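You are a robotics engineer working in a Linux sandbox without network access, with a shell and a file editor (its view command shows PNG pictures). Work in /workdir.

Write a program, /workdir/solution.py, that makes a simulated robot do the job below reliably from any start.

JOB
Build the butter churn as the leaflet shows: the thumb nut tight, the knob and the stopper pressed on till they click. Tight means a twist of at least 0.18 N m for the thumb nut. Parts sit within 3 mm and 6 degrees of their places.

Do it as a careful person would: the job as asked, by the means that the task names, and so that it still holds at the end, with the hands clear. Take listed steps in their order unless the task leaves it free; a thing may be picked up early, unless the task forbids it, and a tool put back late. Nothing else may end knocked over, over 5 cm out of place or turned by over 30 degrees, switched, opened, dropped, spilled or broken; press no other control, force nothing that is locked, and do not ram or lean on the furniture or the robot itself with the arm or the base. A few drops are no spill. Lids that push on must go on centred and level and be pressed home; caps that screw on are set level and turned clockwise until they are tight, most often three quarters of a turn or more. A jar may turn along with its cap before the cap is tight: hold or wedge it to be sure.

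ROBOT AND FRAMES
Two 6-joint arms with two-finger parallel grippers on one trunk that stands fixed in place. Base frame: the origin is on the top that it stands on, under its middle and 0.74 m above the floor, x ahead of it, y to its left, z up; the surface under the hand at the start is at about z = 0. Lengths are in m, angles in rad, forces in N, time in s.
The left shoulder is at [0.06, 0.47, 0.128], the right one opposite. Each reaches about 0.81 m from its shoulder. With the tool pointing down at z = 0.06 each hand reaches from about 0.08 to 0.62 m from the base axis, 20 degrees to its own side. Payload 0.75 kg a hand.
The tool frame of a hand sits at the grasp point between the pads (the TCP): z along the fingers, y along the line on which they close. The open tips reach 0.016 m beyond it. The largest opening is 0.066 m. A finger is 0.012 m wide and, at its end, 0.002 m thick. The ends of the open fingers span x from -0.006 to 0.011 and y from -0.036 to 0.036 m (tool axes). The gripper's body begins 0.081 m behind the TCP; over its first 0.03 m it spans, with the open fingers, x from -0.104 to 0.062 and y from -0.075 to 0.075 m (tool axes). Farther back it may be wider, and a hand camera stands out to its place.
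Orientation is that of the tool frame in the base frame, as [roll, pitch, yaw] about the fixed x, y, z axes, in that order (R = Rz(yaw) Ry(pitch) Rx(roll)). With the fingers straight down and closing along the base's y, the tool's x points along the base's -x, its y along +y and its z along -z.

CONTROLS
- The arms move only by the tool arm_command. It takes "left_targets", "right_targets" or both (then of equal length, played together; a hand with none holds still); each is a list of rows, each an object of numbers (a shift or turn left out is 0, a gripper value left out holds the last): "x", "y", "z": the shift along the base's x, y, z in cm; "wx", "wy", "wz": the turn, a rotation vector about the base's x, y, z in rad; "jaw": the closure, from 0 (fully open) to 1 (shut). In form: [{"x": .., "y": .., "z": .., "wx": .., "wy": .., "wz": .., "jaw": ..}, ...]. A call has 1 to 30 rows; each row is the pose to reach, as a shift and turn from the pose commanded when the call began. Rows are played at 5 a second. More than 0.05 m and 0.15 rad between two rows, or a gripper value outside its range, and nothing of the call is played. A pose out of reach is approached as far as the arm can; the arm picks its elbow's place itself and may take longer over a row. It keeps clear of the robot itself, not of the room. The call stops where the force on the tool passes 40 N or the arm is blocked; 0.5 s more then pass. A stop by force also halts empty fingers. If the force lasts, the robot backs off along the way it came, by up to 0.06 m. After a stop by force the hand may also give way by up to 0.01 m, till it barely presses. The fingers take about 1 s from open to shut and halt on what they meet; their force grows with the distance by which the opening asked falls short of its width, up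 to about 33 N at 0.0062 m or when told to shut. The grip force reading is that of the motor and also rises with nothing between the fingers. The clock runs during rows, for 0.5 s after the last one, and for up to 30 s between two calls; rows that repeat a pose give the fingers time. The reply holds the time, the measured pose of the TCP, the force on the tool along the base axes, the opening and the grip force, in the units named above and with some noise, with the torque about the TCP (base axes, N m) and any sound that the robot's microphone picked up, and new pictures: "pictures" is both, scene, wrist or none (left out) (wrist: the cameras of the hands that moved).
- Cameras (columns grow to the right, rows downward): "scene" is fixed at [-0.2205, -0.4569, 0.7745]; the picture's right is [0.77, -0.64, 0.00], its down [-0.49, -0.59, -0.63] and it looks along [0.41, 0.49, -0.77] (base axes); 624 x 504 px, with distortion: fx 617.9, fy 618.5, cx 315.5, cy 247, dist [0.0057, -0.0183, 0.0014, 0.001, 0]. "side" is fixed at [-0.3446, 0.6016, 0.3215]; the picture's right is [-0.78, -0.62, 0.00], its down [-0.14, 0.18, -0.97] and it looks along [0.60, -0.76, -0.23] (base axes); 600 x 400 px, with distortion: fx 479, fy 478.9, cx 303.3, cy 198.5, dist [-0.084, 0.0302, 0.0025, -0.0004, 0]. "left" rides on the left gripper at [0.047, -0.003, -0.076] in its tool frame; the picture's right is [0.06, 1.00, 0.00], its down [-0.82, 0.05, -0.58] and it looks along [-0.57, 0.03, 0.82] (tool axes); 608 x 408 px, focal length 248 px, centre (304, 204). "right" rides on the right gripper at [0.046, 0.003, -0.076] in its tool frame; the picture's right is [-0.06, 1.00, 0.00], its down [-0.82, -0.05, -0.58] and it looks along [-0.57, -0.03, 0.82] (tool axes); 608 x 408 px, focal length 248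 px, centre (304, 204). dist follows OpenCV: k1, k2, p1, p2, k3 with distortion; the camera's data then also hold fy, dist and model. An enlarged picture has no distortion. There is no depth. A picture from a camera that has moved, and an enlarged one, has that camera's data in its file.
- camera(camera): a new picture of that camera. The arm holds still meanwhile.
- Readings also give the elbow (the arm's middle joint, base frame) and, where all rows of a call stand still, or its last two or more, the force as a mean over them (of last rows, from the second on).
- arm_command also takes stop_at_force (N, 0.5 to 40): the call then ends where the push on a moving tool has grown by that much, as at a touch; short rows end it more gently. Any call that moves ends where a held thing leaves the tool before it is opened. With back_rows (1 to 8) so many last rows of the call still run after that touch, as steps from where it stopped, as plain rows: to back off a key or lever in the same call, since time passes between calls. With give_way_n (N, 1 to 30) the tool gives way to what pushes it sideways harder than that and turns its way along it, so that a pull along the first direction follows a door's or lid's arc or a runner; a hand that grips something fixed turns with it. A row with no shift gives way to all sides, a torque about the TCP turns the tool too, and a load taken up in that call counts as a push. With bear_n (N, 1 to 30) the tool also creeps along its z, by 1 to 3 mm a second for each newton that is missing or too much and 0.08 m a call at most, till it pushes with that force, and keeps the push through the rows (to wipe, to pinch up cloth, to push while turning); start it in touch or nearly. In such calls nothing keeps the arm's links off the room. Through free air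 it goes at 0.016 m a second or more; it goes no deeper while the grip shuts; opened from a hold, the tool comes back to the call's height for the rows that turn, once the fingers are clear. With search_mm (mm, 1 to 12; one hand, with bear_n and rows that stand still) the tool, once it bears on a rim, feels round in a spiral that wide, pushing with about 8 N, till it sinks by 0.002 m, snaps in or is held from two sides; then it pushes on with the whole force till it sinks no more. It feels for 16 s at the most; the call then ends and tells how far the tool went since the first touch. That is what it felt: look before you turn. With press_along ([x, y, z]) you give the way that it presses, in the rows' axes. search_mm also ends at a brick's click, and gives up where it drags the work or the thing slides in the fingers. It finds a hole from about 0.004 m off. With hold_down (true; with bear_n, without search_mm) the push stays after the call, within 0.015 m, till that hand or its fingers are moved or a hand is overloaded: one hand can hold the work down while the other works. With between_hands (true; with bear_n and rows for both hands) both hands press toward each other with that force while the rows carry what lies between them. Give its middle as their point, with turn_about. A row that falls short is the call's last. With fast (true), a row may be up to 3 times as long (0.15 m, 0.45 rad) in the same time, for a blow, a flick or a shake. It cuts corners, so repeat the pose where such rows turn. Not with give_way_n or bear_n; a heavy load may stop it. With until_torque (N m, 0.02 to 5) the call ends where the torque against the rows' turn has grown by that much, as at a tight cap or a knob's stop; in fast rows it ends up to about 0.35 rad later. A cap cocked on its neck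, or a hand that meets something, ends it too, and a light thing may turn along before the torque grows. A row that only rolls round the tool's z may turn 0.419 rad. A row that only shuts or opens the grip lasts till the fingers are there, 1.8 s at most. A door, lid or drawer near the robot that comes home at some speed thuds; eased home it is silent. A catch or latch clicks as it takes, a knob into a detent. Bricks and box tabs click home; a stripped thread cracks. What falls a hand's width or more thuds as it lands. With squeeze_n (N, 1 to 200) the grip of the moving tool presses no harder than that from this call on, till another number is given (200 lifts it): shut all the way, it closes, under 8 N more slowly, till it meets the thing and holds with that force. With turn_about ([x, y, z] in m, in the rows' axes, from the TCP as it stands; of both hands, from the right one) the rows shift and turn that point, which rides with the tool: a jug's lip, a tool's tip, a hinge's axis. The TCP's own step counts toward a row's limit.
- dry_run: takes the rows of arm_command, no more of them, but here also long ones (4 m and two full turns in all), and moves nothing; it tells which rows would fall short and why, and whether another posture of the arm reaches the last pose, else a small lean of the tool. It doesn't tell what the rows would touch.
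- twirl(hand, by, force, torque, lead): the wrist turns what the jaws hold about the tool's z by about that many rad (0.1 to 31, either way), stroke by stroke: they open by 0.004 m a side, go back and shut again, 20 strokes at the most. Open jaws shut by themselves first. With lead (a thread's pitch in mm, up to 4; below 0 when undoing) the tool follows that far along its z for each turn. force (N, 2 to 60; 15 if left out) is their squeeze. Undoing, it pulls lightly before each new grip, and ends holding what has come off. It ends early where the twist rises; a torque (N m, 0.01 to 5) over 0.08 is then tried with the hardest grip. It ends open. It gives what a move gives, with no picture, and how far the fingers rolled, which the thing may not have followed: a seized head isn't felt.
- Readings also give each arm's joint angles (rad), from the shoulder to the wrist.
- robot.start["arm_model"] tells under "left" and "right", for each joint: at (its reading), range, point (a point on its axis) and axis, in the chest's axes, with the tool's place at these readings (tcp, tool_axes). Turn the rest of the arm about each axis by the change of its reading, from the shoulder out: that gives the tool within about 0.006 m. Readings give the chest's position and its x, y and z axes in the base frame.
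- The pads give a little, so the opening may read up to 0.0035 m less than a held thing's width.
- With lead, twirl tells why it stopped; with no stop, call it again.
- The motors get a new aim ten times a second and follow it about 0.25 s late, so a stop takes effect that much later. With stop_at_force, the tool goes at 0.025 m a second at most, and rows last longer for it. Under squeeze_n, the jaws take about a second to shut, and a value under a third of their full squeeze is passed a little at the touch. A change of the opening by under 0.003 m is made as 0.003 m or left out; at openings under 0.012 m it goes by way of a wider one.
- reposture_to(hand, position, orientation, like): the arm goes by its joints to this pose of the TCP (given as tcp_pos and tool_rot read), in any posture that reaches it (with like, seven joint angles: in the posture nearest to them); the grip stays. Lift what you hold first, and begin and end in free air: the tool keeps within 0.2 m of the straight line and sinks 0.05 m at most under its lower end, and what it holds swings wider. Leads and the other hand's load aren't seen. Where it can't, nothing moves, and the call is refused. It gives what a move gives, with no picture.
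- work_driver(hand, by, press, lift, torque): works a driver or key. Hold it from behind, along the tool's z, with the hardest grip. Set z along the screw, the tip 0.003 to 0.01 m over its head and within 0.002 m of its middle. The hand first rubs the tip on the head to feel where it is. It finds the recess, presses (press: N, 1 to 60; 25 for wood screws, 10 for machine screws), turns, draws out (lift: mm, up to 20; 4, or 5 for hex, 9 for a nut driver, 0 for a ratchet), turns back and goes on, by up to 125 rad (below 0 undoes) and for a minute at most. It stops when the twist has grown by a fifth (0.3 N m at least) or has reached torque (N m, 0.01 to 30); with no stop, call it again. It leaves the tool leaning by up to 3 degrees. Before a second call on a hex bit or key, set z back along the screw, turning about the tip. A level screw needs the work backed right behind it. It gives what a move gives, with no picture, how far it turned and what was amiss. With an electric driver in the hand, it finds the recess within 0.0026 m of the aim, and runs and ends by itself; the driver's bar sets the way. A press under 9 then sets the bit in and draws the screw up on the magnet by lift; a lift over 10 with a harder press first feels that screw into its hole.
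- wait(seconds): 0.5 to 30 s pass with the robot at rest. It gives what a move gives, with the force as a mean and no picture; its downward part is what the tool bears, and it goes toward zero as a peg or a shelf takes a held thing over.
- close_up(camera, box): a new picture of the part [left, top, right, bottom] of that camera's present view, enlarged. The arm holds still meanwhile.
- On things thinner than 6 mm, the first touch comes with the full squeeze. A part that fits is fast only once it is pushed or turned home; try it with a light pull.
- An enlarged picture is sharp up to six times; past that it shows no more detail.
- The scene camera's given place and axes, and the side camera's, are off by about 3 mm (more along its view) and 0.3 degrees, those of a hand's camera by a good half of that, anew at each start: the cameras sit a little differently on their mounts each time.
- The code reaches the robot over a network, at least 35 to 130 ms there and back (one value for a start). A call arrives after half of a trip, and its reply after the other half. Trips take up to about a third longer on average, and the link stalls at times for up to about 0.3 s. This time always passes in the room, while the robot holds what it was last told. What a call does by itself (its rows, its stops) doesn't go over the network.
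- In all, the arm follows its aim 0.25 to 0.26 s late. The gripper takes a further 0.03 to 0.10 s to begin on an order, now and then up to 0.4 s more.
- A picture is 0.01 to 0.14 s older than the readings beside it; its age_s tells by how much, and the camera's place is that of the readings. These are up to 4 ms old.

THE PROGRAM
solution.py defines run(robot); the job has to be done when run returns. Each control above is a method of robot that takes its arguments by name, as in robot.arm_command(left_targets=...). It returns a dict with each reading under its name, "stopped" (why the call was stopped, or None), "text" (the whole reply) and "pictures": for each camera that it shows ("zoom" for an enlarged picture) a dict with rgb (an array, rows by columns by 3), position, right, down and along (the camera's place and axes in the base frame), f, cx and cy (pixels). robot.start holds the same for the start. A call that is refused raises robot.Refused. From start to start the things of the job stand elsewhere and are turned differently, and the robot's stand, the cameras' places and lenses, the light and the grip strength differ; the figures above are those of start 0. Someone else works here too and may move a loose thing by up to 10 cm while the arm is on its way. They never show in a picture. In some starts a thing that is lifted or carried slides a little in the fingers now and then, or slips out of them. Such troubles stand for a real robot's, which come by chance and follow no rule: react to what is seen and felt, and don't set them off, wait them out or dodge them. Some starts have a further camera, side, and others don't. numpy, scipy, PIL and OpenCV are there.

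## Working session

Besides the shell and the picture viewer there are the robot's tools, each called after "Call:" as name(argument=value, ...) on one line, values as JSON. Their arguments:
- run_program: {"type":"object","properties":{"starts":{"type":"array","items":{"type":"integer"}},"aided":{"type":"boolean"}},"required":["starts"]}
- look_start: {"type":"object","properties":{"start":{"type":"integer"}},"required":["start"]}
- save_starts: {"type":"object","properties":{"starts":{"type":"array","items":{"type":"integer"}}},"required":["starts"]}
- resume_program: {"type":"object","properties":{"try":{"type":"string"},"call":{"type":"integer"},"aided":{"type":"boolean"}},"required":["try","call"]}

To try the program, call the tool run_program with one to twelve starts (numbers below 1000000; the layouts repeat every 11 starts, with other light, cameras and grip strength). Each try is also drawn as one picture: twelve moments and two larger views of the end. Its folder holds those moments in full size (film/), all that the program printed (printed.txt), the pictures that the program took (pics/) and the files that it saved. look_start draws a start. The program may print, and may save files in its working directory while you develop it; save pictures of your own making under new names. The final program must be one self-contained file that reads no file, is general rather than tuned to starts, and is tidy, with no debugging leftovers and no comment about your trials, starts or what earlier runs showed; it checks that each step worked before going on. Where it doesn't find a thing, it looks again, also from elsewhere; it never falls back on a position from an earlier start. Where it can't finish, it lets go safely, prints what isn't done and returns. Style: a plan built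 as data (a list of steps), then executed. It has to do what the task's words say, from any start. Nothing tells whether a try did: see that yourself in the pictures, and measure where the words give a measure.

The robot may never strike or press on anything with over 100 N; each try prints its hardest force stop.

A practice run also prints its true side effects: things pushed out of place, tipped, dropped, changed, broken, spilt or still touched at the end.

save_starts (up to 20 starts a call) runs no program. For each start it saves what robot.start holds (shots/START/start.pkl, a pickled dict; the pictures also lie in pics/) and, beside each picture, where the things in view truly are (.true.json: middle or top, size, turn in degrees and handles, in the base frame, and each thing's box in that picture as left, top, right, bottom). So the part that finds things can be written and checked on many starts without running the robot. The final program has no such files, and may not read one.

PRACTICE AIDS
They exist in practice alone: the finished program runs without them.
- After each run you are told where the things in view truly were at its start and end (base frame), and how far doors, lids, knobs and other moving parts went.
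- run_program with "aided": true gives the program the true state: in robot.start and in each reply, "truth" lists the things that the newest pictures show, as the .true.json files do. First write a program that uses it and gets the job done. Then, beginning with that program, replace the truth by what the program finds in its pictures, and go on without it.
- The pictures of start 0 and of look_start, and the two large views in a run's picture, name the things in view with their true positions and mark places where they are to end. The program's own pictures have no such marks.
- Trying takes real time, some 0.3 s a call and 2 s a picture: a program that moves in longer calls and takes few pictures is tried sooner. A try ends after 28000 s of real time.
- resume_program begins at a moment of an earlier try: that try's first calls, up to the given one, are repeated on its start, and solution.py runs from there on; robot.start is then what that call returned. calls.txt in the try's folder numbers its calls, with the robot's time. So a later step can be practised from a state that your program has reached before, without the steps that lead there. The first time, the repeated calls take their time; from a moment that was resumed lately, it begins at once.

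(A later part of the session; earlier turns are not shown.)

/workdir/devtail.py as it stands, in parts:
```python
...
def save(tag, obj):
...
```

Call:
run_program(starts=[1609,1700,1701,1702,1703,1704,1705,1706,1707,1708,1709,1710])

```text
start 1609: the program ran to its end; ended at 1172 s after 760 calls; force stops 0; side effects: none; picture: runs/041_start1609/film.png
truly, at the start (base frame, m): churn pot middle [0.17, -0.044, 0.058], turned -74.0 degrees; churn shaft middle [0.255, -0.327, 0.081], turned -95.0 degrees; wooden dasher middle [0.243, 0.233, 0.016], turned -91.0 degrees; blue spacer middle [0.265, -0.218, 0.011], turned -95.0 degrees; wooden dasher middle [0.229, 0.137, 0.016], turned -91.0 degrees; churn lid middle [0.105, 0.212, 0.018], turned -91.0 degrees; white bush middle [0.205, -0.268, 0.014], turned -95.0 degrees; red crank middle [0.079, -0.252, 0.016], turned -95.0 degrees; steel washer middle [0.133, -0.323, 0.016], turned -95.0 degrees; green stopper middle [0.139, 0.114, 0.016], turned -91.0 degrees; thumb nut middle [0.141, -0.257, 0.012], turned -95.0 degrees; black knob middle [0.151, -0.2, 0.021], turned -95.0 degrees; napkin middle [0.315, 0.443, 0.02], its own corners [[0.324, 0.457, 0.001], [0.218, 0.387, 0.003], [0.215, 0.483, 0.008], [0.319, 0.418, 0.054]], 19% lying open; shaft tray middle [0.171, -0.264, 0.011], turned -95.0 degrees; spice box middle [0.306, 0.397, -0.165], turned -90.0 degrees; dasher tray middle [0.16, 0.186, 0.007], turned -91.0 degrees
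truly, at the end (base frame, m): churn pot middle [0.206, -0.044, 0.058], turned -76.0 degrees; churn shaft middle [0.206, -0.043, 0.097], turned -95.0 degrees; wooden dasher middle [0.206, -0.043, 0.055], turned 26.0 degrees; blue spacer middle [0.206, -0.043, 0.074], turned -11.0 degrees; wooden dasher middle [0.206, -0.043, 0.093], turned -35.0 degrees; churn lid middle [0.206, -0.042, 0.122], turned 16.0 degrees; white bush middle [0.207, -0.043, 0.134], turned -139.0 degrees; red crank middle [0.228, -0.058, 0.156], turned -36.0 degrees; steel washer middle [0.207, -0.043, 0.158], turned -63.0 degrees; green stopper middle [0.24, -0.033, 0.126], turned -58.0 degrees; thumb nut middle [0.207, -0.043, 0.167], turned 163.0 degrees; black knob middle [0.252, -0.075, 0.171], turned -97.0 degrees; shaft tray middle [0.17, -0.265, 0.011], turned -96.0 degrees; dasher tray middle [0.16, 0.186, 0.007], turned -91.0 degrees; napkin middle [0.315, 0.443, 0.02], its own corners [[0.324, 0.457, 0.001], [0.218, 0.387, 0.003], [0.215, 0.483, 0.008], [0.319, 0.418, 0.054]], 19% lying open; churn leaflet middle [0.481, -0.033, 0.133], turned -83.0 degrees

start 1700: the program ran to its end; ended at 1100 s after 735 calls; force stops 0; side effects: none; picture: runs/041_start1700/film.png
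truly, at the start (base frame, m): churn pot middle [0.195, -0.045, 0.058], turned -70.0 degrees; churn shaft middle [0.26, -0.314, 0.081], turned -89.0 degrees; wooden dasher middle [0.242, 0.242, 0.016], turned -89.0 degrees; blue spacer middle [0.257, -0.204, 0.011], turned -89.0 degrees; wooden dasher middle [0.232, 0.145, 0.016], turned -89.0 degrees; churn lid middle [0.106, 0.216, 0.018], turned -89.0 degrees; white bush middle [0.204, -0.261, 0.014], turned -89.0 degrees; red crank middle [0.076, -0.26, 0.016], turned -89.0 degrees; steel washer middle [0.138, -0.324, 0.016], turned -89.0 degrees; green stopper middle [0.142, 0.12, 0.016], turned -89.0 degrees; thumb nut middle [0.138, -0.257, 0.012], turned -89.0 degrees; black knob middle [0.142, -0.2, 0.021], turned -89.0 degrees; napkin middle [0.315, 0.443, 0.02], its own corners [[0.324, 0.457, 0.001], [0.218, 0.387, 0.003], [0.215, 0.483, 0.008], [0.319, 0.418, 0.054]], 19% lying open; shaft tray middle [0.169, -0.262, 0.011], turned -89.0 degrees; churn leaflet middle [0.464, -0.069, 0.133], turned -99.0 degrees; dasher tray middle [0.161, 0.192, 0.007], turned -89.0 degrees
truly, at the end (base frame, m): churn pot middle [0.195, -0.044, 0.058], turned -71.0 degrees; churn shaft middle [0.195, -0.044, 0.097], turned -95.0 degrees; wooden dasher middle [0.195, -0.044, 0.055], turned -35.0 degrees; blue spacer middle [0.195, -0.044, 0.074], turned -132.0 degrees; wooden dasher middle [0.195, -0.044, 0.093], turned -35.0 degrees; churn lid middle [0.194, -0.043, 0.122], turned 27.0 degrees; white bush middle [0.194, -0.043, 0.134], turned -124.0 degrees; red crank middle [0.216, -0.059, 0.157], turned -36.0 degrees; steel washer middle [0.195, -0.043, 0.158], turned -67.0 degrees; green stopper middle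 [0.225, -0.027, 0.126], turned -58.0 degrees; thumb nut middle [0.195, -0.044, 0.167], turned -105.0 degrees; black knob middle [0.239, -0.076, 0.172], turned -89.0 degrees; shaft tray middle [0.168, -0.262, 0.011], turned -89.0 degrees; dasher tray middle [0.161, 0.192, 0.007], turned -89.0 degrees; napkin middle [0.315, 0.443, 0.02], its own corners [[0.324, 0.457, 0.001], [0.218, 0.387, 0.003], [0.215, 0.483, 0.008], [0.319, 0.418, 0.054]], 19% lying open; churn leaflet middle [0.464, -0.069, 0.133], turned -99.0 degrees

start 1701: the program ran to its end; ended at 1240 s after 803 calls; force stops 0; side effects: none; picture: runs/041_start1701/film.png
truly, at the start (base frame, m): churn pot middle [0.202, -0.053, 0.058], turned -84.0 degrees; churn shaft middle [0.257, -0.328, 0.081], turned -93.0 degrees; wooden dasher middle [0.255, 0.23, 0.016], turned -90.0 degrees; blue spacer middle [0.262, -0.218, 0.011], turned -93.0 degrees; wooden dasher middle [0.243, 0.134, 0.016], turned -90.0 degrees; churn lid middle [0.118, 0.207, 0.018], turned -90.0 degrees; white bush middle [0.205, -0.27, 0.014], turned -93.0 degrees; red crank middle [0.078, -0.26, 0.016], turned -93.0 degrees; steel washer middle [0.135, -0.329, 0.016], turned -93.0 degrees; green stopper middle [0.153, 0.11, 0.016], turned -90.0 degrees; thumb nut middle [0.14, -0.262, 0.012], turned -93.0 degrees; black knob middle [0.148, -0.205, 0.021], turned -93.0 degrees; napkin middle [0.315, 0.443, 0.02], its own corners [[0.324, 0.457, 0.001], [0.218, 0.387, 0.003], [0.215, 0.483, 0.008], [0.319, 0.418, 0.054]], 19% lying open; shaft tray middle [0.17, -0.269, 0.011], turned -93.0 degrees; churn leaflet middle [0.457, -0.077, 0.133], turned -90.0 degrees; spice box middle [0.306, 0.397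, -0.165], turned -90.0 degrees
truly, at the end (base frame, m): churn pot middle [0.212, -0.058, 0.058], turned -80.0 degrees; churn shaft middle [0.213, -0.057, 0.097], turned -93.0 degrees; wooden dasher middle [0.212, -0.057, 0.055], turned -34.0 degrees; wooden dasher middle [0.213, -0.057, 0.093], turned 26.0 degrees; churn lid middle [0.212, -0.056, 0.122], turned 33.0 degrees; white bush middle [0.213, -0.057, 0.134], turned -167.0 degrees; red crank middle [0.234, -0.071, 0.157], turned -34.0 degrees; green stopper middle [0.241, -0.037, 0.126], turned -44.0 degrees; thumb nut middle [0.213, -0.057, 0.167], turned -110.0 degrees; black knob middle [0.259, -0.087, 0.172], turned -78.0 degrees; shaft tray middle [0.169, -0.269, 0.011], turned -93.0 degrees; dasher tray middle [0.173, 0.182, 0.007], turned -90.0 degrees; napkin middle [0.315, 0.443, 0.02], its own corners [[0.324, 0.457, 0.001], [0.218, 0.387, 0.003], [0.215, 0.483, 0.008], [0.319, 0.418, 0.054]], 19% lying open; churn leaflet middle [0.457, -0.077, 0.133], turned -90.0 degrees; spice box middle [0.306, 0.397, -0.165], turned -90.0 degrees

start 1702: the program ran to its end; ended at 1084 s after 717 calls; force stops 0; side effects: none; picture: runs/041_start1702/film.png
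truly, at the start (base frame, m): churn pot middle [0.17, -0.037, 0.058], turned -115.0 degrees; churn shaft middle [0.262, -0.311, 0.081], turned -92.0 degrees; wooden dasher middle [0.238, 0.238, 0.016], turned -90.0 degrees; blue spacer middle [0.265, -0.201, 0.011], turned -92.0 degrees; wooden dasher middle [0.226, 0.142, 0.016], turned -90.0 degrees; churn lid middle [0.101, 0.215, 0.018], turned -90.0 degrees; white bush middle [0.208, -0.255, 0.014], turned -92.0 degrees; red crank middle [0.082, -0.246, 0.016], turned -92.0 degrees; steel washer middle [0.14, -0.314, 0.016], turned -92.0 degrees; green stopper middle [0.136, 0.118, 0.016], turned -90.0 degrees; thumb nut middle [0.144, -0.248, 0.012], turned -92.0 degrees; black knob middle [0.15, -0.191, 0.021], turned -92.0 degrees; napkin middle [0.315, 0.443, 0.02], its own corners [[0.324, 0.457, 0.001], [0.218, 0.387, 0.003], [0.215, 0.483, 0.008], [0.319, 0.418, 0.054]], 19% lying open; shaft tray middle [0.173, -0.254, 0.011], turned -92.0 degrees; dasher tray middle [0.156, 0.19, 0.007], turned -90.0 degrees; letter tray middle [0.598, 0.417, -0.168], turned -90.0 degrees
truly, at the end (base frame, m): churn pot middle [0.203, -0.041, 0.058], turned -113.0 degrees; churn shaft middle [0.203, -0.04, 0.097], turned -36.0 degrees; wooden dasher middle [0.203, -0.04, 0.055], turned -35.0 degrees; wooden dasher middle [0.204, -0.04, 0.093], turned -36.0 degrees; churn lid middle [0.203, -0.039, 0.122], turned 18.0 degrees; white bush middle [0.203, -0.04, 0.134], turned -108.0 degrees; red crank middle [0.225, -0.055, 0.157], turned -36.0 degrees; steel washer middle [0.204, -0.04, 0.158], turned -66.0 degrees; green stopper middle [0.236, -0.028, 0.126], turned -73.0 degrees; thumb nut middle [0.204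, -0.04, 0.167], turned 142.0 degrees; black knob middle [0.248, -0.072, 0.172], turned -81.0 degrees; shaft tray middle [0.173, -0.254, 0.011], turned -92.0 degrees; dasher tray middle [0.156, 0.19, 0.007], turned -90.0 degrees; napkin middle [0.315, 0.443, 0.02], its own corners [[0.324, 0.457, 0.001], [0.218, 0.387, 0.003], [0.215, 0.483, 0.008], [0.319, 0.418, 0.054]], 19% lying open; churn leaflet middle [0.451, -0.037, 0.133], turned -84.0 degrees

start 1703: the program ran to its end; ended at 1144 s after 760 calls; force stops 0; side effects: none; picture: runs/041_start1703/film.png
truly, at the start (base frame, m): churn pot middle [0.198, -0.051, 0.058], turned -91.0 degrees; churn shaft middle [0.263, -0.306, 0.081], turned -88.0 degrees; wooden dasher middle [0.256, 0.233, 0.016], turned -92.0 degrees; blue spacer middle [0.26, -0.196, 0.011], turned -88.0 degrees; wooden dasher middle [0.24, 0.137, 0.016], turned -92.0 degrees; churn lid middle [0.118, 0.215, 0.018], turned -92.0 degrees; white bush middle [0.206, -0.252, 0.014], turned -88.0 degrees; red crank middle [0.079, -0.252, 0.016], turned -88.0 degrees; steel washer middle [0.141, -0.316, 0.016], turned -88.0 degrees; green stopper middle [0.149, 0.117, 0.016], turned -92.0 degrees; thumb nut middle [0.141, -0.249, 0.012], turned -88.0 degrees; black knob middle [0.145, -0.192, 0.021], turned -88.0 degrees; napkin middle [0.315, 0.443, 0.02], its own corners [[0.324, 0.457, 0.001], [0.218, 0.387, 0.003], [0.215, 0.483, 0.008], [0.319, 0.418, 0.054]], 19% lying open; shaft tray middle [0.171, -0.253, 0.011], turned -88.0 degrees; churn leaflet middle [0.484, -0.052, 0.133], turned -94.0 degrees
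truly, at the end (base frame, m): churn pot middle [0.198, -0.051, 0.058], turned -91.0 degrees; churn shaft middle [0.197, -0.051, 0.097], turned -33.0 degrees; wooden dasher middle [0.197, -0.051, 0.055], turned -33.0 degrees; blue spacer middle [0.197, -0.05, 0.074], turned 6.0 degrees; wooden dasher middle [0.198, -0.051, 0.093], turned -34.0 degrees; churn lid middle [0.196, -0.05, 0.122], turned 17.0 degrees; white bush middle [0.197, -0.05, 0.134], turned -153.0 degrees; red crank middle [0.219, -0.065, 0.157], turned -34.0 degrees; steel washer middle [0.197, -0.05, 0.158], turned -63.0 degrees; green stopper middle [0.23, -0.039, 0.126], turned -47.0 degrees; thumb nut middle [0.197, -0.051, 0.167], turned -105.0 degrees; black knob middle [0.243, -0.081, 0.172], turned -78.0 degrees; shaft tray middle [0.171, -0.253, 0.011], turned -88.0 degrees; dasher tray middle [0.172, 0.188, 0.007], turned -92.0 degrees; napkin middle [0.315, 0.443, 0.02], its own corners [[0.324, 0.457, 0.001], [0.218, 0.387, 0.003], [0.215, 0.483, 0.008], [0.319, 0.418, 0.054]], 19% lying open; churn leaflet middle [0.484, -0.052, 0.133], turned -94.0 degrees

start 1704: the program ran to its end; ended at 1227 s after 824 calls; force stops 0; side effects: none; picture: runs/041_start1704/film.png
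truly, at the start (base frame, m): churn pot middle [0.185, -0.053, 0.058], turned -92.0 degrees; churn shaft middle [0.273, -0.304, 0.081], turned -89.0 degrees; wooden dasher middle [0.248, 0.23, 0.016], turned -91.0 degrees; blue spacer middle [0.271, -0.194, 0.011], turned -89.0 degrees; wooden dasher middle [0.234, 0.134, 0.016], turned -91.0 degrees; churn lid middle [0.11, 0.21, 0.018], turned -91.0 degrees; white bush middle [0.217, -0.25, 0.014], turned -89.0 degrees; red crank middle [0.089, -0.248, 0.016], turned -89.0 degrees; steel washer middle [0.151, -0.313, 0.016], turned -89.0 degrees; green stopper middle [0.143, 0.112, 0.016], turned -91.0 degrees; thumb nut middle [0.151, -0.246, 0.012], turned -89.0 degrees; black knob middle [0.155, -0.189, 0.021], turned -89.0 degrees; churn leaflet middle [0.453, -0.044, 0.133], turned -94.0 degrees; dasher tray middle [0.165, 0.184, 0.007], turned -91.0 degrees; shaft tray middle [0.182, -0.25, 0.011], turned -89.0 degrees
truly, at the end (base frame, m): churn pot middle [0.196, -0.055, 0.058], turned -89.0 degrees; churn shaft middle [0.196, -0.054, 0.097], turned -31.0 degrees; wooden dasher middle [0.196, -0.054, 0.055], turned -30.0 degrees; wooden dasher middle [0.196, -0.054, 0.093], turned -29.0 degrees; churn lid middle [0.196, -0.053, 0.122], turned -7.0 degrees; white bush middle [0.196, -0.054, 0.134], turned -120.0 degrees; red crank middle [0.219, -0.067, 0.156], turned -32.0 degrees; steel washer middle [0.197, -0.053, 0.158], turned -22.0 degrees; green stopper middle [0.231, -0.058, 0.126], turned -49.0 degrees; thumb nut middle [0.197, -0.054, 0.167], turned -112.0 degrees; black knob middle [0.244, -0.083, 0.171], turned -43.0 degrees; shaft tray middle [0.182, -0.25, 0.011], turned -89.0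 degrees; dasher tray middle [0.165, 0.184, 0.007], turned -91.0 degrees; napkin middle [0.315, 0.443, 0.02], its own corners [[0.324, 0.457, 0.001], [0.218, 0.387, 0.003], [0.215, 0.483, 0.008], [0.319, 0.418, 0.054]], 19% lying open; churn leaflet middle [0.453, -0.044, 0.133], turned -94.0 degrees

start 1705: the program ran to its end; ended at 1332 s after 848 calls; force stops 0; side effects: none; picture: runs/041_start1705/film.png
truly, at the start (base frame, m): churn pot middle [0.19, -0.031, 0.058], turned -92.0 degrees; churn shaft middle [0.261, -0.317, 0.081], turned -91.0 degrees; wooden dasher middle [0.243, 0.229, 0.016], turned -92.0 degrees; blue spacer middle [0.263, -0.207, 0.011], turned -91.0 degrees; wooden dasher middle [0.227, 0.133, 0.016], turned -92.0 degrees; churn lid middle [0.105, 0.211, 0.018], turned -92.0 degrees; white bush middle [0.207, -0.261, 0.014], turned -91.0 degrees; red crank middle [0.08, -0.255, 0.016], turned -91.0 degrees; steel washer middle [0.139, -0.322, 0.016], turned -91.0 degrees; green stopper middle [0.136, 0.113, 0.016], turned -92.0 degrees; thumb nut middle [0.142, -0.255, 0.012], turned -91.0 degrees; black knob middle [0.148, -0.198, 0.021], turned -91.0 degrees; napkin middle [0.315, 0.443, 0.02], its own corners [[0.324, 0.457, 0.001], [0.218, 0.387, 0.003], [0.215, 0.483, 0.008], [0.319, 0.418, 0.054]], 19% lying open; shaft tray middle [0.172, -0.261, 0.011], turned -91.0 degrees; churn leaflet middle [0.449, -0.028, 0.133], turned -96.0 degrees
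truly, at the end (base frame, m): churn pot middle [0.197, -0.056, 0.058], turned -94.0 degrees; churn shaft middle [0.197, -0.056, 0.097], turned -103.0 degrees; wooden dasher middle [0.197, -0.056, 0.055], turned -42.0 degrees; wooden dasher middle [0.197, -0.056, 0.093], turned -41.0 degrees; churn lid middle [0.197, -0.055, 0.122], turned 13.0 degrees; white bush middle [0.197, -0.055, 0.134], turned -133.0 degrees; red crank middle [0.216, -0.073, 0.157], turned -44.0 degrees; steel washer middle [0.197, -0.055, 0.158], turned -78.0 degrees; green stopper middle [0.231, -0.047, 0.126], turned -42.0 degrees; thumb nut middle [0.198, -0.056, 0.167], turned -118.0 degrees; black knob middle [0.237, -0.093, 0.172], turned -80.0 degrees; shaft tray middle [0.172, -0.261, 0.011], turned -91.0 degrees; dasher tray middle [0.159, 0.184, 0.007], turned -92.0 degrees; napkin middle [0.315, 0.443, 0.02], its own corners [[0.324, 0.457, 0.001], [0.218, 0.387, 0.003], [0.215, 0.483, 0.008], [0.319, 0.418, 0.054]], 19% lying open; churn leaflet middle [0.449, -0.028, 0.133], turned -96.0 degrees

start 1706: the program ran to its end; ended at 1138 s after 767 calls; force stops 0; side effects: none; picture: runs/041_start1706/film.png
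truly, at the start (base frame, m): churn pot middle [0.19, -0.036, 0.058], turned -80.0 degrees; churn shaft middle [0.26, -0.311, 0.081], turned -88.0 degrees; wooden dasher middle [0.249, 0.24, 0.016], turned -86.0 degrees; blue spacer middle [0.257, -0.201, 0.011], turned -88.0 degrees; wooden dasher middle [0.243, 0.143, 0.016], turned -86.0 degrees; churn lid middle [0.114, 0.208, 0.018], turned -86.0 degrees; white bush middle [0.204, -0.258, 0.014], turned -88.0 degrees; red crank middle [0.077, -0.257, 0.016], turned -88.0 degrees; steel washer middle [0.139, -0.322, 0.016], turned -88.0 degrees; green stopper middle [0.155, 0.113, 0.016], turned -86.0 degrees; thumb nut middle [0.139, -0.255, 0.012], turned -88.0 degrees; black knob middle [0.142, -0.198, 0.021], turned -88.0 degrees; napkin middle [0.315, 0.443, 0.02], its own corners [[0.324, 0.457, 0.001], [0.218, 0.387, 0.003], [0.215, 0.483, 0.008], [0.319, 0.418, 0.054]], 19% lying open; shaft tray middle [0.169, -0.259, 0.011], turned -88.0 degrees; churn leaflet middle [0.474, -0.049, 0.133], turned -86.0 degrees
truly, at the end (base frame, m): churn pot middle [0.205, -0.037, 0.058], turned -80.0 degrees; churn shaft middle [0.205, -0.037, 0.097], turned -39.0 degrees; wooden dasher middle [0.205, -0.037, 0.055], turned -39.0 degrees; blue spacer middle [0.205, -0.037, 0.074], turned 1.0 degrees; wooden dasher middle [0.205, -0.037, 0.093], turned 21.0 degrees; churn lid middle [0.205, -0.036, 0.122], turned 29.0 degrees; white bush middle [0.205, -0.036, 0.134], turned -123.0 degrees; red crank middle [0.225, -0.052, 0.157], turned -38.0 degrees; green stopper middle [0.235, -0.019, 0.126], turned -74.0 degrees; thumb nut middle [0.205, -0.037, 0.167], turned -112.0 degrees; black knob middle [0.249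, -0.07, 0.172], turned -79.0 degrees; shaft tray middle [0.169, -0.259, 0.011], turned -88.0 degrees; dasher tray middle [0.17, 0.186, 0.007], turned -86.0 degrees; napkin middle [0.315, 0.443, 0.02], its own corners [[0.324, 0.457, 0.001], [0.218, 0.387, 0.003], [0.215, 0.483, 0.008], [0.319, 0.418, 0.054]], 19% lying open; churn leaflet middle [0.474, -0.049, 0.133], turned -86.0 degrees

start 1707: the program ran to its end; ended at 1075 s after 724 calls; force stops 0; side effects: none; picture: runs/041_start1707/film.png
truly, at the start (base frame, m): churn pot middle [0.201, -0.04, 0.058], turned -78.0 degrees; churn shaft middle [0.276, -0.305, 0.081], turned -90.0 degrees; wooden dasher middle [0.254, 0.222, 0.016], turned -95.0 degrees; blue spacer middle [0.277, -0.195, 0.011], turned -90.0 degrees; wooden dasher middle [0.233, 0.128, 0.016], turned -95.0 degrees; churn lid middle [0.115, 0.212, 0.018], turned -95.0 degrees; white bush middle [0.222, -0.249, 0.014], turned -90.0 degrees; red crank middle [0.095, -0.244, 0.016], turned -90.0 degrees; steel washer middle [0.154, -0.311, 0.016], turned -90.0 degrees; green stopper middle [0.141, 0.112, 0.016], turned -95.0 degrees; thumb nut middle [0.157, -0.244, 0.012], turned -90.0 degrees; black knob middle [0.162, -0.187, 0.021], turned -90.0 degrees; churn leaflet middle [0.459, -0.035, 0.133], turned -86.0 degrees; dasher tray middle [0.168, 0.182, 0.007], turned -95.0 degrees; shaft tray middle [0.187, -0.249, 0.011], turned -90.0 degrees
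truly, at the end (base frame, m): churn pot middle [0.2, -0.04, 0.058], turned -78.0 degrees; churn shaft middle [0.2, -0.039, 0.097], turned -34.0 degrees; wooden dasher middle [0.2, -0.04, 0.055], turned -34.0 degrees; blue spacer middle [0.2, -0.039, 0.074], turned 3.0 degrees; wooden dasher middle [0.2, -0.039, 0.093], turned -34.0 degrees; churn lid middle [0.199, -0.038, 0.122], turned 26.0 degrees; white bush middle [0.199, -0.039, 0.134], turned -124.0 degrees; red crank middle [0.221, -0.053, 0.157], turned -34.0 degrees; steel washer middle [0.2, -0.039, 0.158], turned -64.0 degrees; green stopper middle [0.231, -0.023, 0.126], turned -81.0 degrees; thumb nut middle [0.2, -0.039, 0.167], turned 162.0 degrees; black knob middle [0.246, -0.07, 0.172], turned -77.0 degrees; shaft tray middle [0.186, -0.25, 0.011], turned -91.0 degrees; dasher tray middle [0.168, 0.182, 0.007], turned -95.0 degrees; napkin middle [0.315, 0.443, 0.02], its own corners [[0.324, 0.457, 0.001], [0.218, 0.387, 0.003], [0.215, 0.483, 0.008], [0.319, 0.418, 0.054]], 19% lying open; churn leaflet middle [0.459, -0.035, 0.133], turned -86.0 degrees

start 1708: the program ran to its end; ended at 1194 s after 753 calls; force stops 0; side effects: none; picture: runs/041_start1708/film.png
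truly, at the start (base frame, m): churn pot middle [0.17, -0.044, 0.058], turned -74.0 degrees; churn shaft middle [0.255, -0.327, 0.081], turned -95.0 degrees; wooden dasher middle [0.243, 0.233, 0.016], turned -91.0 degrees; blue spacer middle [0.265, -0.218, 0.011], turned -95.0 degrees; wooden dasher middle [0.229, 0.137, 0.016], turned -91.0 degrees; churn lid middle [0.105, 0.212, 0.018], turned -91.0 degrees; white bush middle [0.205, -0.268, 0.014], turned -95.0 degrees; red crank middle [0.079, -0.252, 0.016], turned -95.0 degrees; steel washer middle [0.133, -0.323, 0.016], turned -95.0 degrees; green stopper middle [0.139, 0.114, 0.016], turned -91.0 degrees; thumb nut middle [0.141, -0.257, 0.012], turned -95.0 degrees; black knob middle [0.151, -0.2, 0.021], turned -95.0 degrees; churn leaflet middle [0.481, -0.033, 0.133], turned -83.0 degrees; dasher tray middle [0.16, 0.186, 0.007], turned -91.0 degrees; shaft tray middle [0.171, -0.264, 0.011], turned -95.0 degrees
truly, at the end (base frame, m): churn pot middle [0.206, -0.043, 0.058], turned -78.0 degrees; churn shaft middle [0.206, -0.042, 0.097], turned -93.0 degrees; wooden dasher middle [0.206, -0.042, 0.055], turned 27.0 degrees; wooden dasher middle [0.207, -0.042, 0.093], turned -32.0 degrees; churn lid middle [0.206, -0.041, 0.122], turned 3.0 degrees; white bush middle [0.206, -0.042, 0.134], turned -124.0 degrees; red crank middle [0.228, -0.056, 0.157], turned -32.0 degrees; steel washer middle [0.207, -0.042, 0.158], turned -67.0 degrees; green stopper middle [0.241, -0.04, 0.126], turned -72.0 degrees; thumb nut middle [0.207, -0.042, 0.167], turned 145.0 degrees; black knob middle [0.253, -0.071, 0.172], turned -94.0 degrees; shaft tray middle [0.17, -0.264, 0.011], turned -95.0 degrees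; dasher tray middle [0.16, 0.186, 0.007], turned -91.0 degrees; napkin middle [0.315, 0.443, 0.02], its own corners [[0.324, 0.457, 0.001], [0.218, 0.387, 0.003], [0.215, 0.483, 0.008], [0.319, 0.418, 0.054]], 19% lying open; churn leaflet middle [0.481, -0.033, 0.133], turned -83.0 degrees

start 1709: the program ran to its end; ended at 1201 s after 792 calls; force stops 0; side effects: none; picture: runs/041_start1709/film.png
truly, at the start (base frame, m): churn pot middle [0.196, -0.047, 0.058], turned -100.0 degrees; churn shaft middle [0.256, -0.321, 0.081], turned -92.0 degrees; wooden dasher middle [0.257, 0.24, 0.016], turned -89.0 degrees; blue spacer middle [0.26, -0.211, 0.011], turned -92.0 degrees; wooden dasher middle [0.246, 0.144, 0.016], turned -89.0 degrees; churn lid middle [0.12, 0.215, 0.018], turned -89.0 degrees; white bush middle [0.203, -0.264, 0.014], turned -92.0 degrees; red crank middle [0.076, -0.255, 0.016], turned -92.0 degrees; steel washer middle [0.134, -0.323, 0.016], turned -92.0 degrees; green stopper middle [0.157, 0.119, 0.016], turned -89.0 degrees; thumb nut middle [0.138, -0.257, 0.012], turned -92.0 degrees; black knob middle [0.146, -0.2, 0.021], turned -92.0 degrees; churn leaflet middle [0.48, -0.058, 0.133], turned -88.0 degrees; dasher tray middle [0.176, 0.191, 0.007], turned -89.0 degrees; shaft tray middle [0.168, -0.263, 0.011], turned -92.0 degrees
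truly, at the end (base frame, m): churn pot middle [0.196, -0.045, 0.058], turned -101.0 degrees; churn shaft middle [0.196, -0.045, 0.097], turned -99.0 degrees; wooden dasher middle [0.196, -0.045, 0.055], turned -40.0 degrees; blue spacer middle [0.196, -0.046, 0.074], turned -140.0 degrees; wooden dasher middle [0.196, -0.045, 0.093], turned 20.0 degrees; churn lid middle [0.195, -0.044, 0.122], turned 16.0 degrees; white bush middle [0.196, -0.045, 0.134], turned -130.0 degrees; red crank middle [0.216, -0.061, 0.157], turned -40.0 degrees; steel washer middle [0.196, -0.044, 0.158], turned -96.0 degrees; green stopper middle [0.229, -0.034, 0.126], turned -44.0 degrees; thumb nut middle [0.196, -0.045, 0.167], turned 134.0 degrees; black knob middle [0.239, -0.08, 0.172], turned -78.0 degrees; shaft tray middle [0.168, -0.263, 0.011], turned -92.0 degrees; dasher tray middle [0.176, 0.191, 0.007], turned -89.0 degrees; napkin middle [0.315, 0.443, 0.02], its own corners [[0.324, 0.457, 0.001], [0.218, 0.387, 0.003], [0.215, 0.483, 0.008], [0.319, 0.418, 0.054]], 19% lying open; churn leaflet middle [0.48, -0.058, 0.133], turned -88.0 degrees

start 1710: the program ran to its end; ended at 1048 s after 725 calls; force stops 0; side effects: none; picture: runs/041_start1710/film.png
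truly, at the start (base frame, m): churn pot middle [0.202, -0.045, 0.058], turned -81.0 degrees; churn shaft middle [0.275, -0.311, 0.081], turned -92.0 degrees; wooden dasher middle [0.255, 0.23, 0.016], turned -90.0 degrees; blue spacer middle [0.28, -0.201, 0.011], turned -92.0 degrees; wooden dasher middle [0.243, 0.134, 0.016], turned -90.0 degrees; churn lid middle [0.118, 0.207, 0.018], turned -90.0 degrees; white bush middle [0.223, -0.254, 0.014], turned -92.0 degrees; red crank middle [0.096, -0.245, 0.016], turned -92.0 degrees; steel washer middle [0.153, -0.314, 0.016], turned -92.0 degrees; green stopper middle [0.153, 0.11, 0.016], turned -90.0 degrees; thumb nut middle [0.158, -0.247, 0.012], turned -92.0 degrees; black knob middle [0.165, -0.19, 0.021], turned -92.0 degrees; churn leaflet middle [0.453, -0.022, 0.133], turned -93.0 degrees; dasher tray middle [0.173, 0.182, 0.007], turned -90.0 degrees; shaft tray middle [0.188, -0.253, 0.011], turned -92.0 degrees
truly, at the end (base frame, m): churn pot middle [0.202, -0.045, 0.058], turned -82.0 degrees; churn shaft middle [0.202, -0.044, 0.097], turned -39.0 degrees; wooden dasher middle [0.202, -0.045, 0.055], turned -39.0 degrees; blue spacer middle [0.203, -0.045, 0.074], turned 3.0 degrees; wooden dasher middle [0.202, -0.045, 0.093], turned -99.0 degrees; churn lid middle [0.202, -0.043, 0.122], turned 32.0 degrees; white bush middle [0.202, -0.044, 0.134], turned -68.0 degrees; red crank middle [0.223, -0.06, 0.157], turned -39.0 degrees; steel washer middle [0.203, -0.044, 0.158], turned -69.0 degrees; green stopper middle [0.232, -0.025, 0.126], turned -46.0 degrees; thumb nut middle [0.203, -0.044, 0.167], turned -125.0 degrees; black knob middle [0.245, -0.079, 0.171], turned -71.0 degrees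; shaft tray middle [0.187, -0.253, 0.011], turned -92.0 degrees; dasher tray middle [0.173, 0.182, 0.007], turned -90.0 degrees; napkin middle [0.315, 0.443, 0.02], its own corners [[0.324, 0.457, 0.001], [0.218, 0.387, 0.003], [0.215, 0.483, 0.008], [0.319, 0.418, 0.054]], 19% lying open; churn leaflet middle [0.453, -0.022, 0.133], turned -93.0 degrees
```

```bash
cd /workdir; wc -c runs/041_start*/printed.txt; md5sum solution.py runs/041_start1710/solution.py; python3 - <<'E'
from PIL import Image, ImageDraw
import glob
ds=sorted(glob.glob('runs/041_start*'))
W,H=400,330
im=Image.new('RGB',(W*4,H*3))
for i,d in enumerate(ds):
    f=sorted(glob.glob(d+'/film/*.png'))[-1]
    p=Image.open(f).convert('RGB'); w,h=p.size
    p=p.crop((int(w*.24),int(h*.2),int(w*.74),int(h*.86))).resize((W,H),Image.LANCZOS)
    ImageDraw.Draw(p).text((3,3),d[-4:],fill=(255,0,0))
    im.paste(p,((i%4)*W,(i//4)*H))
im.save('/tmp/ends41.png')
E
```

```text
0 runs/041_start1609/printed.txt
0 runs/041_start1700/printed.txt
0 runs/041_start1701/printed.txt
0 runs/041_start1702/printed.txt
0 runs/041_start1703/printed.txt
0 runs/041_start1704/printed.txt
0 runs/041_start1705/printed.txt
0 runs/041_start1706/printed.txt
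0 runs/041_start1707/printed.txt
0 runs/041_start1708/printed.txt
0 runs/041_start1709/printed.txt
0 runs/041_start1710/printed.txt
0 total
43457cd12558aba5047a6f6ccb5f9d8b  solution.py
43457cd12558aba5047a6f6ccb5f9d8b  runs/041_start1710/solution.py
```

View /tmp/ends41.png

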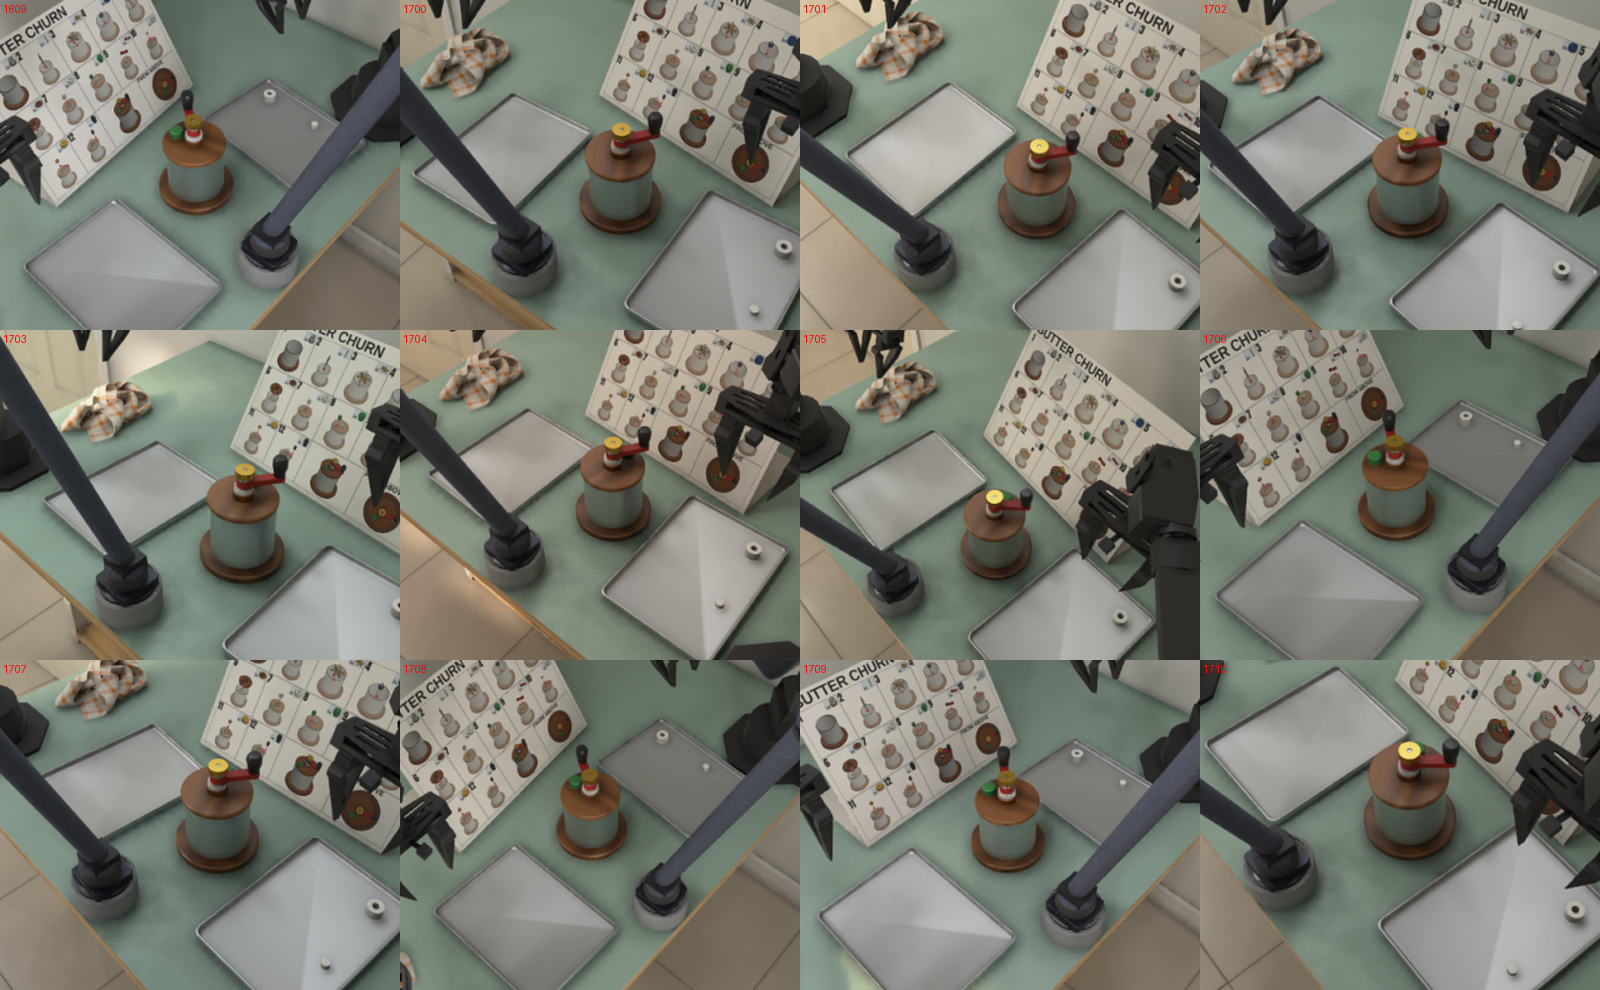

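```bash
cd /workdir; grep -n '"wait"' solution.py; for d in runs/041_start*; do echo "$d wait: $(grep wait $d/calls.txt | awk '{printf "%s@%ss ",$1,$2}') camera: $(grep camera $d/calls.txt | awk '{printf "%s ",$1}')"; done; grep -nE "open\(|pickle|print\(|truth|TODO|debug" solution.py; python3 -m pyflakes solution.py 2>&1 | head
```

```text
1762:            hand.call("wait", seconds=1)
runs/041_start1609 wait:  camera: 5 12 18 22 51 391 
runs/041_start1700 wait:  camera: 5 15 19 376 
runs/041_start1701 wait:  camera: 5 12 18 22 51 423 
runs/041_start1702 wait:  camera: 5 15 19 50 377 380 
runs/041_start1703 wait:  camera: 5 15 19 382 384 387 
runs/041_start1704 wait:  camera: 5 12 18 22 52 149 441 444 
runs/041_start1705 wait:  camera: 5 15 19 39 53 
runs/041_start1706 wait:  camera: 5 13 19 23 56 410 413 
runs/041_start1707 wait:  camera: 5 15 19 84 355 358 
runs/041_start1708 wait:  camera: 5 15 19 39 396 
runs/041_start1709 wait:  camera: 5 15 19 413 416 
runs/041_start1710 wait:  camera: 5 15 19 384 388 391 
2045:            print(f"Not done: {', '.join(later.job for later in plan[index:] if later.job)} ({setback}).")
python3.13: No module named pyflakes
```

View /workdir/runs/041_start1705/film.png

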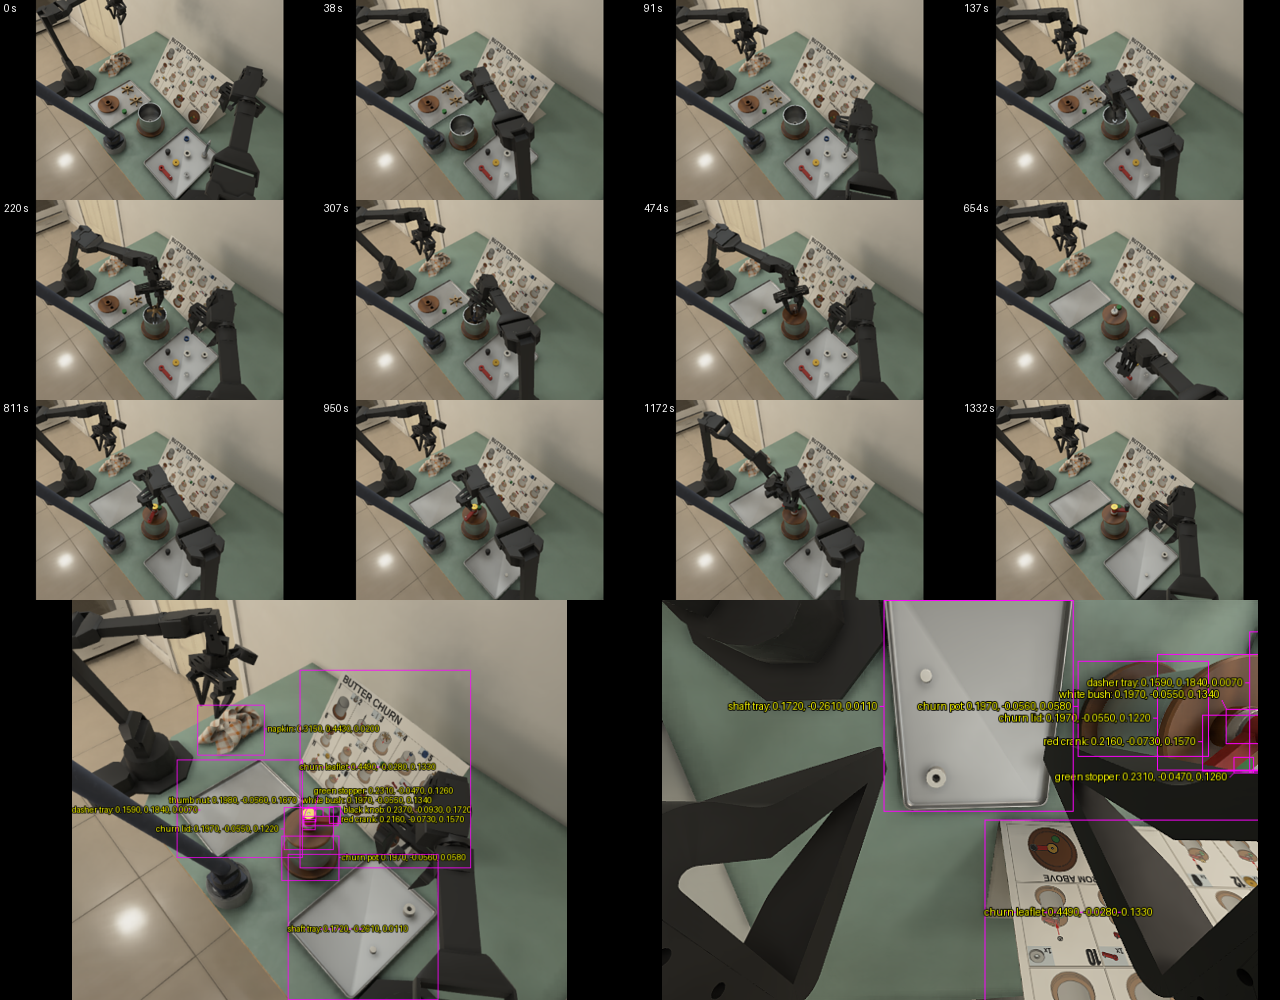

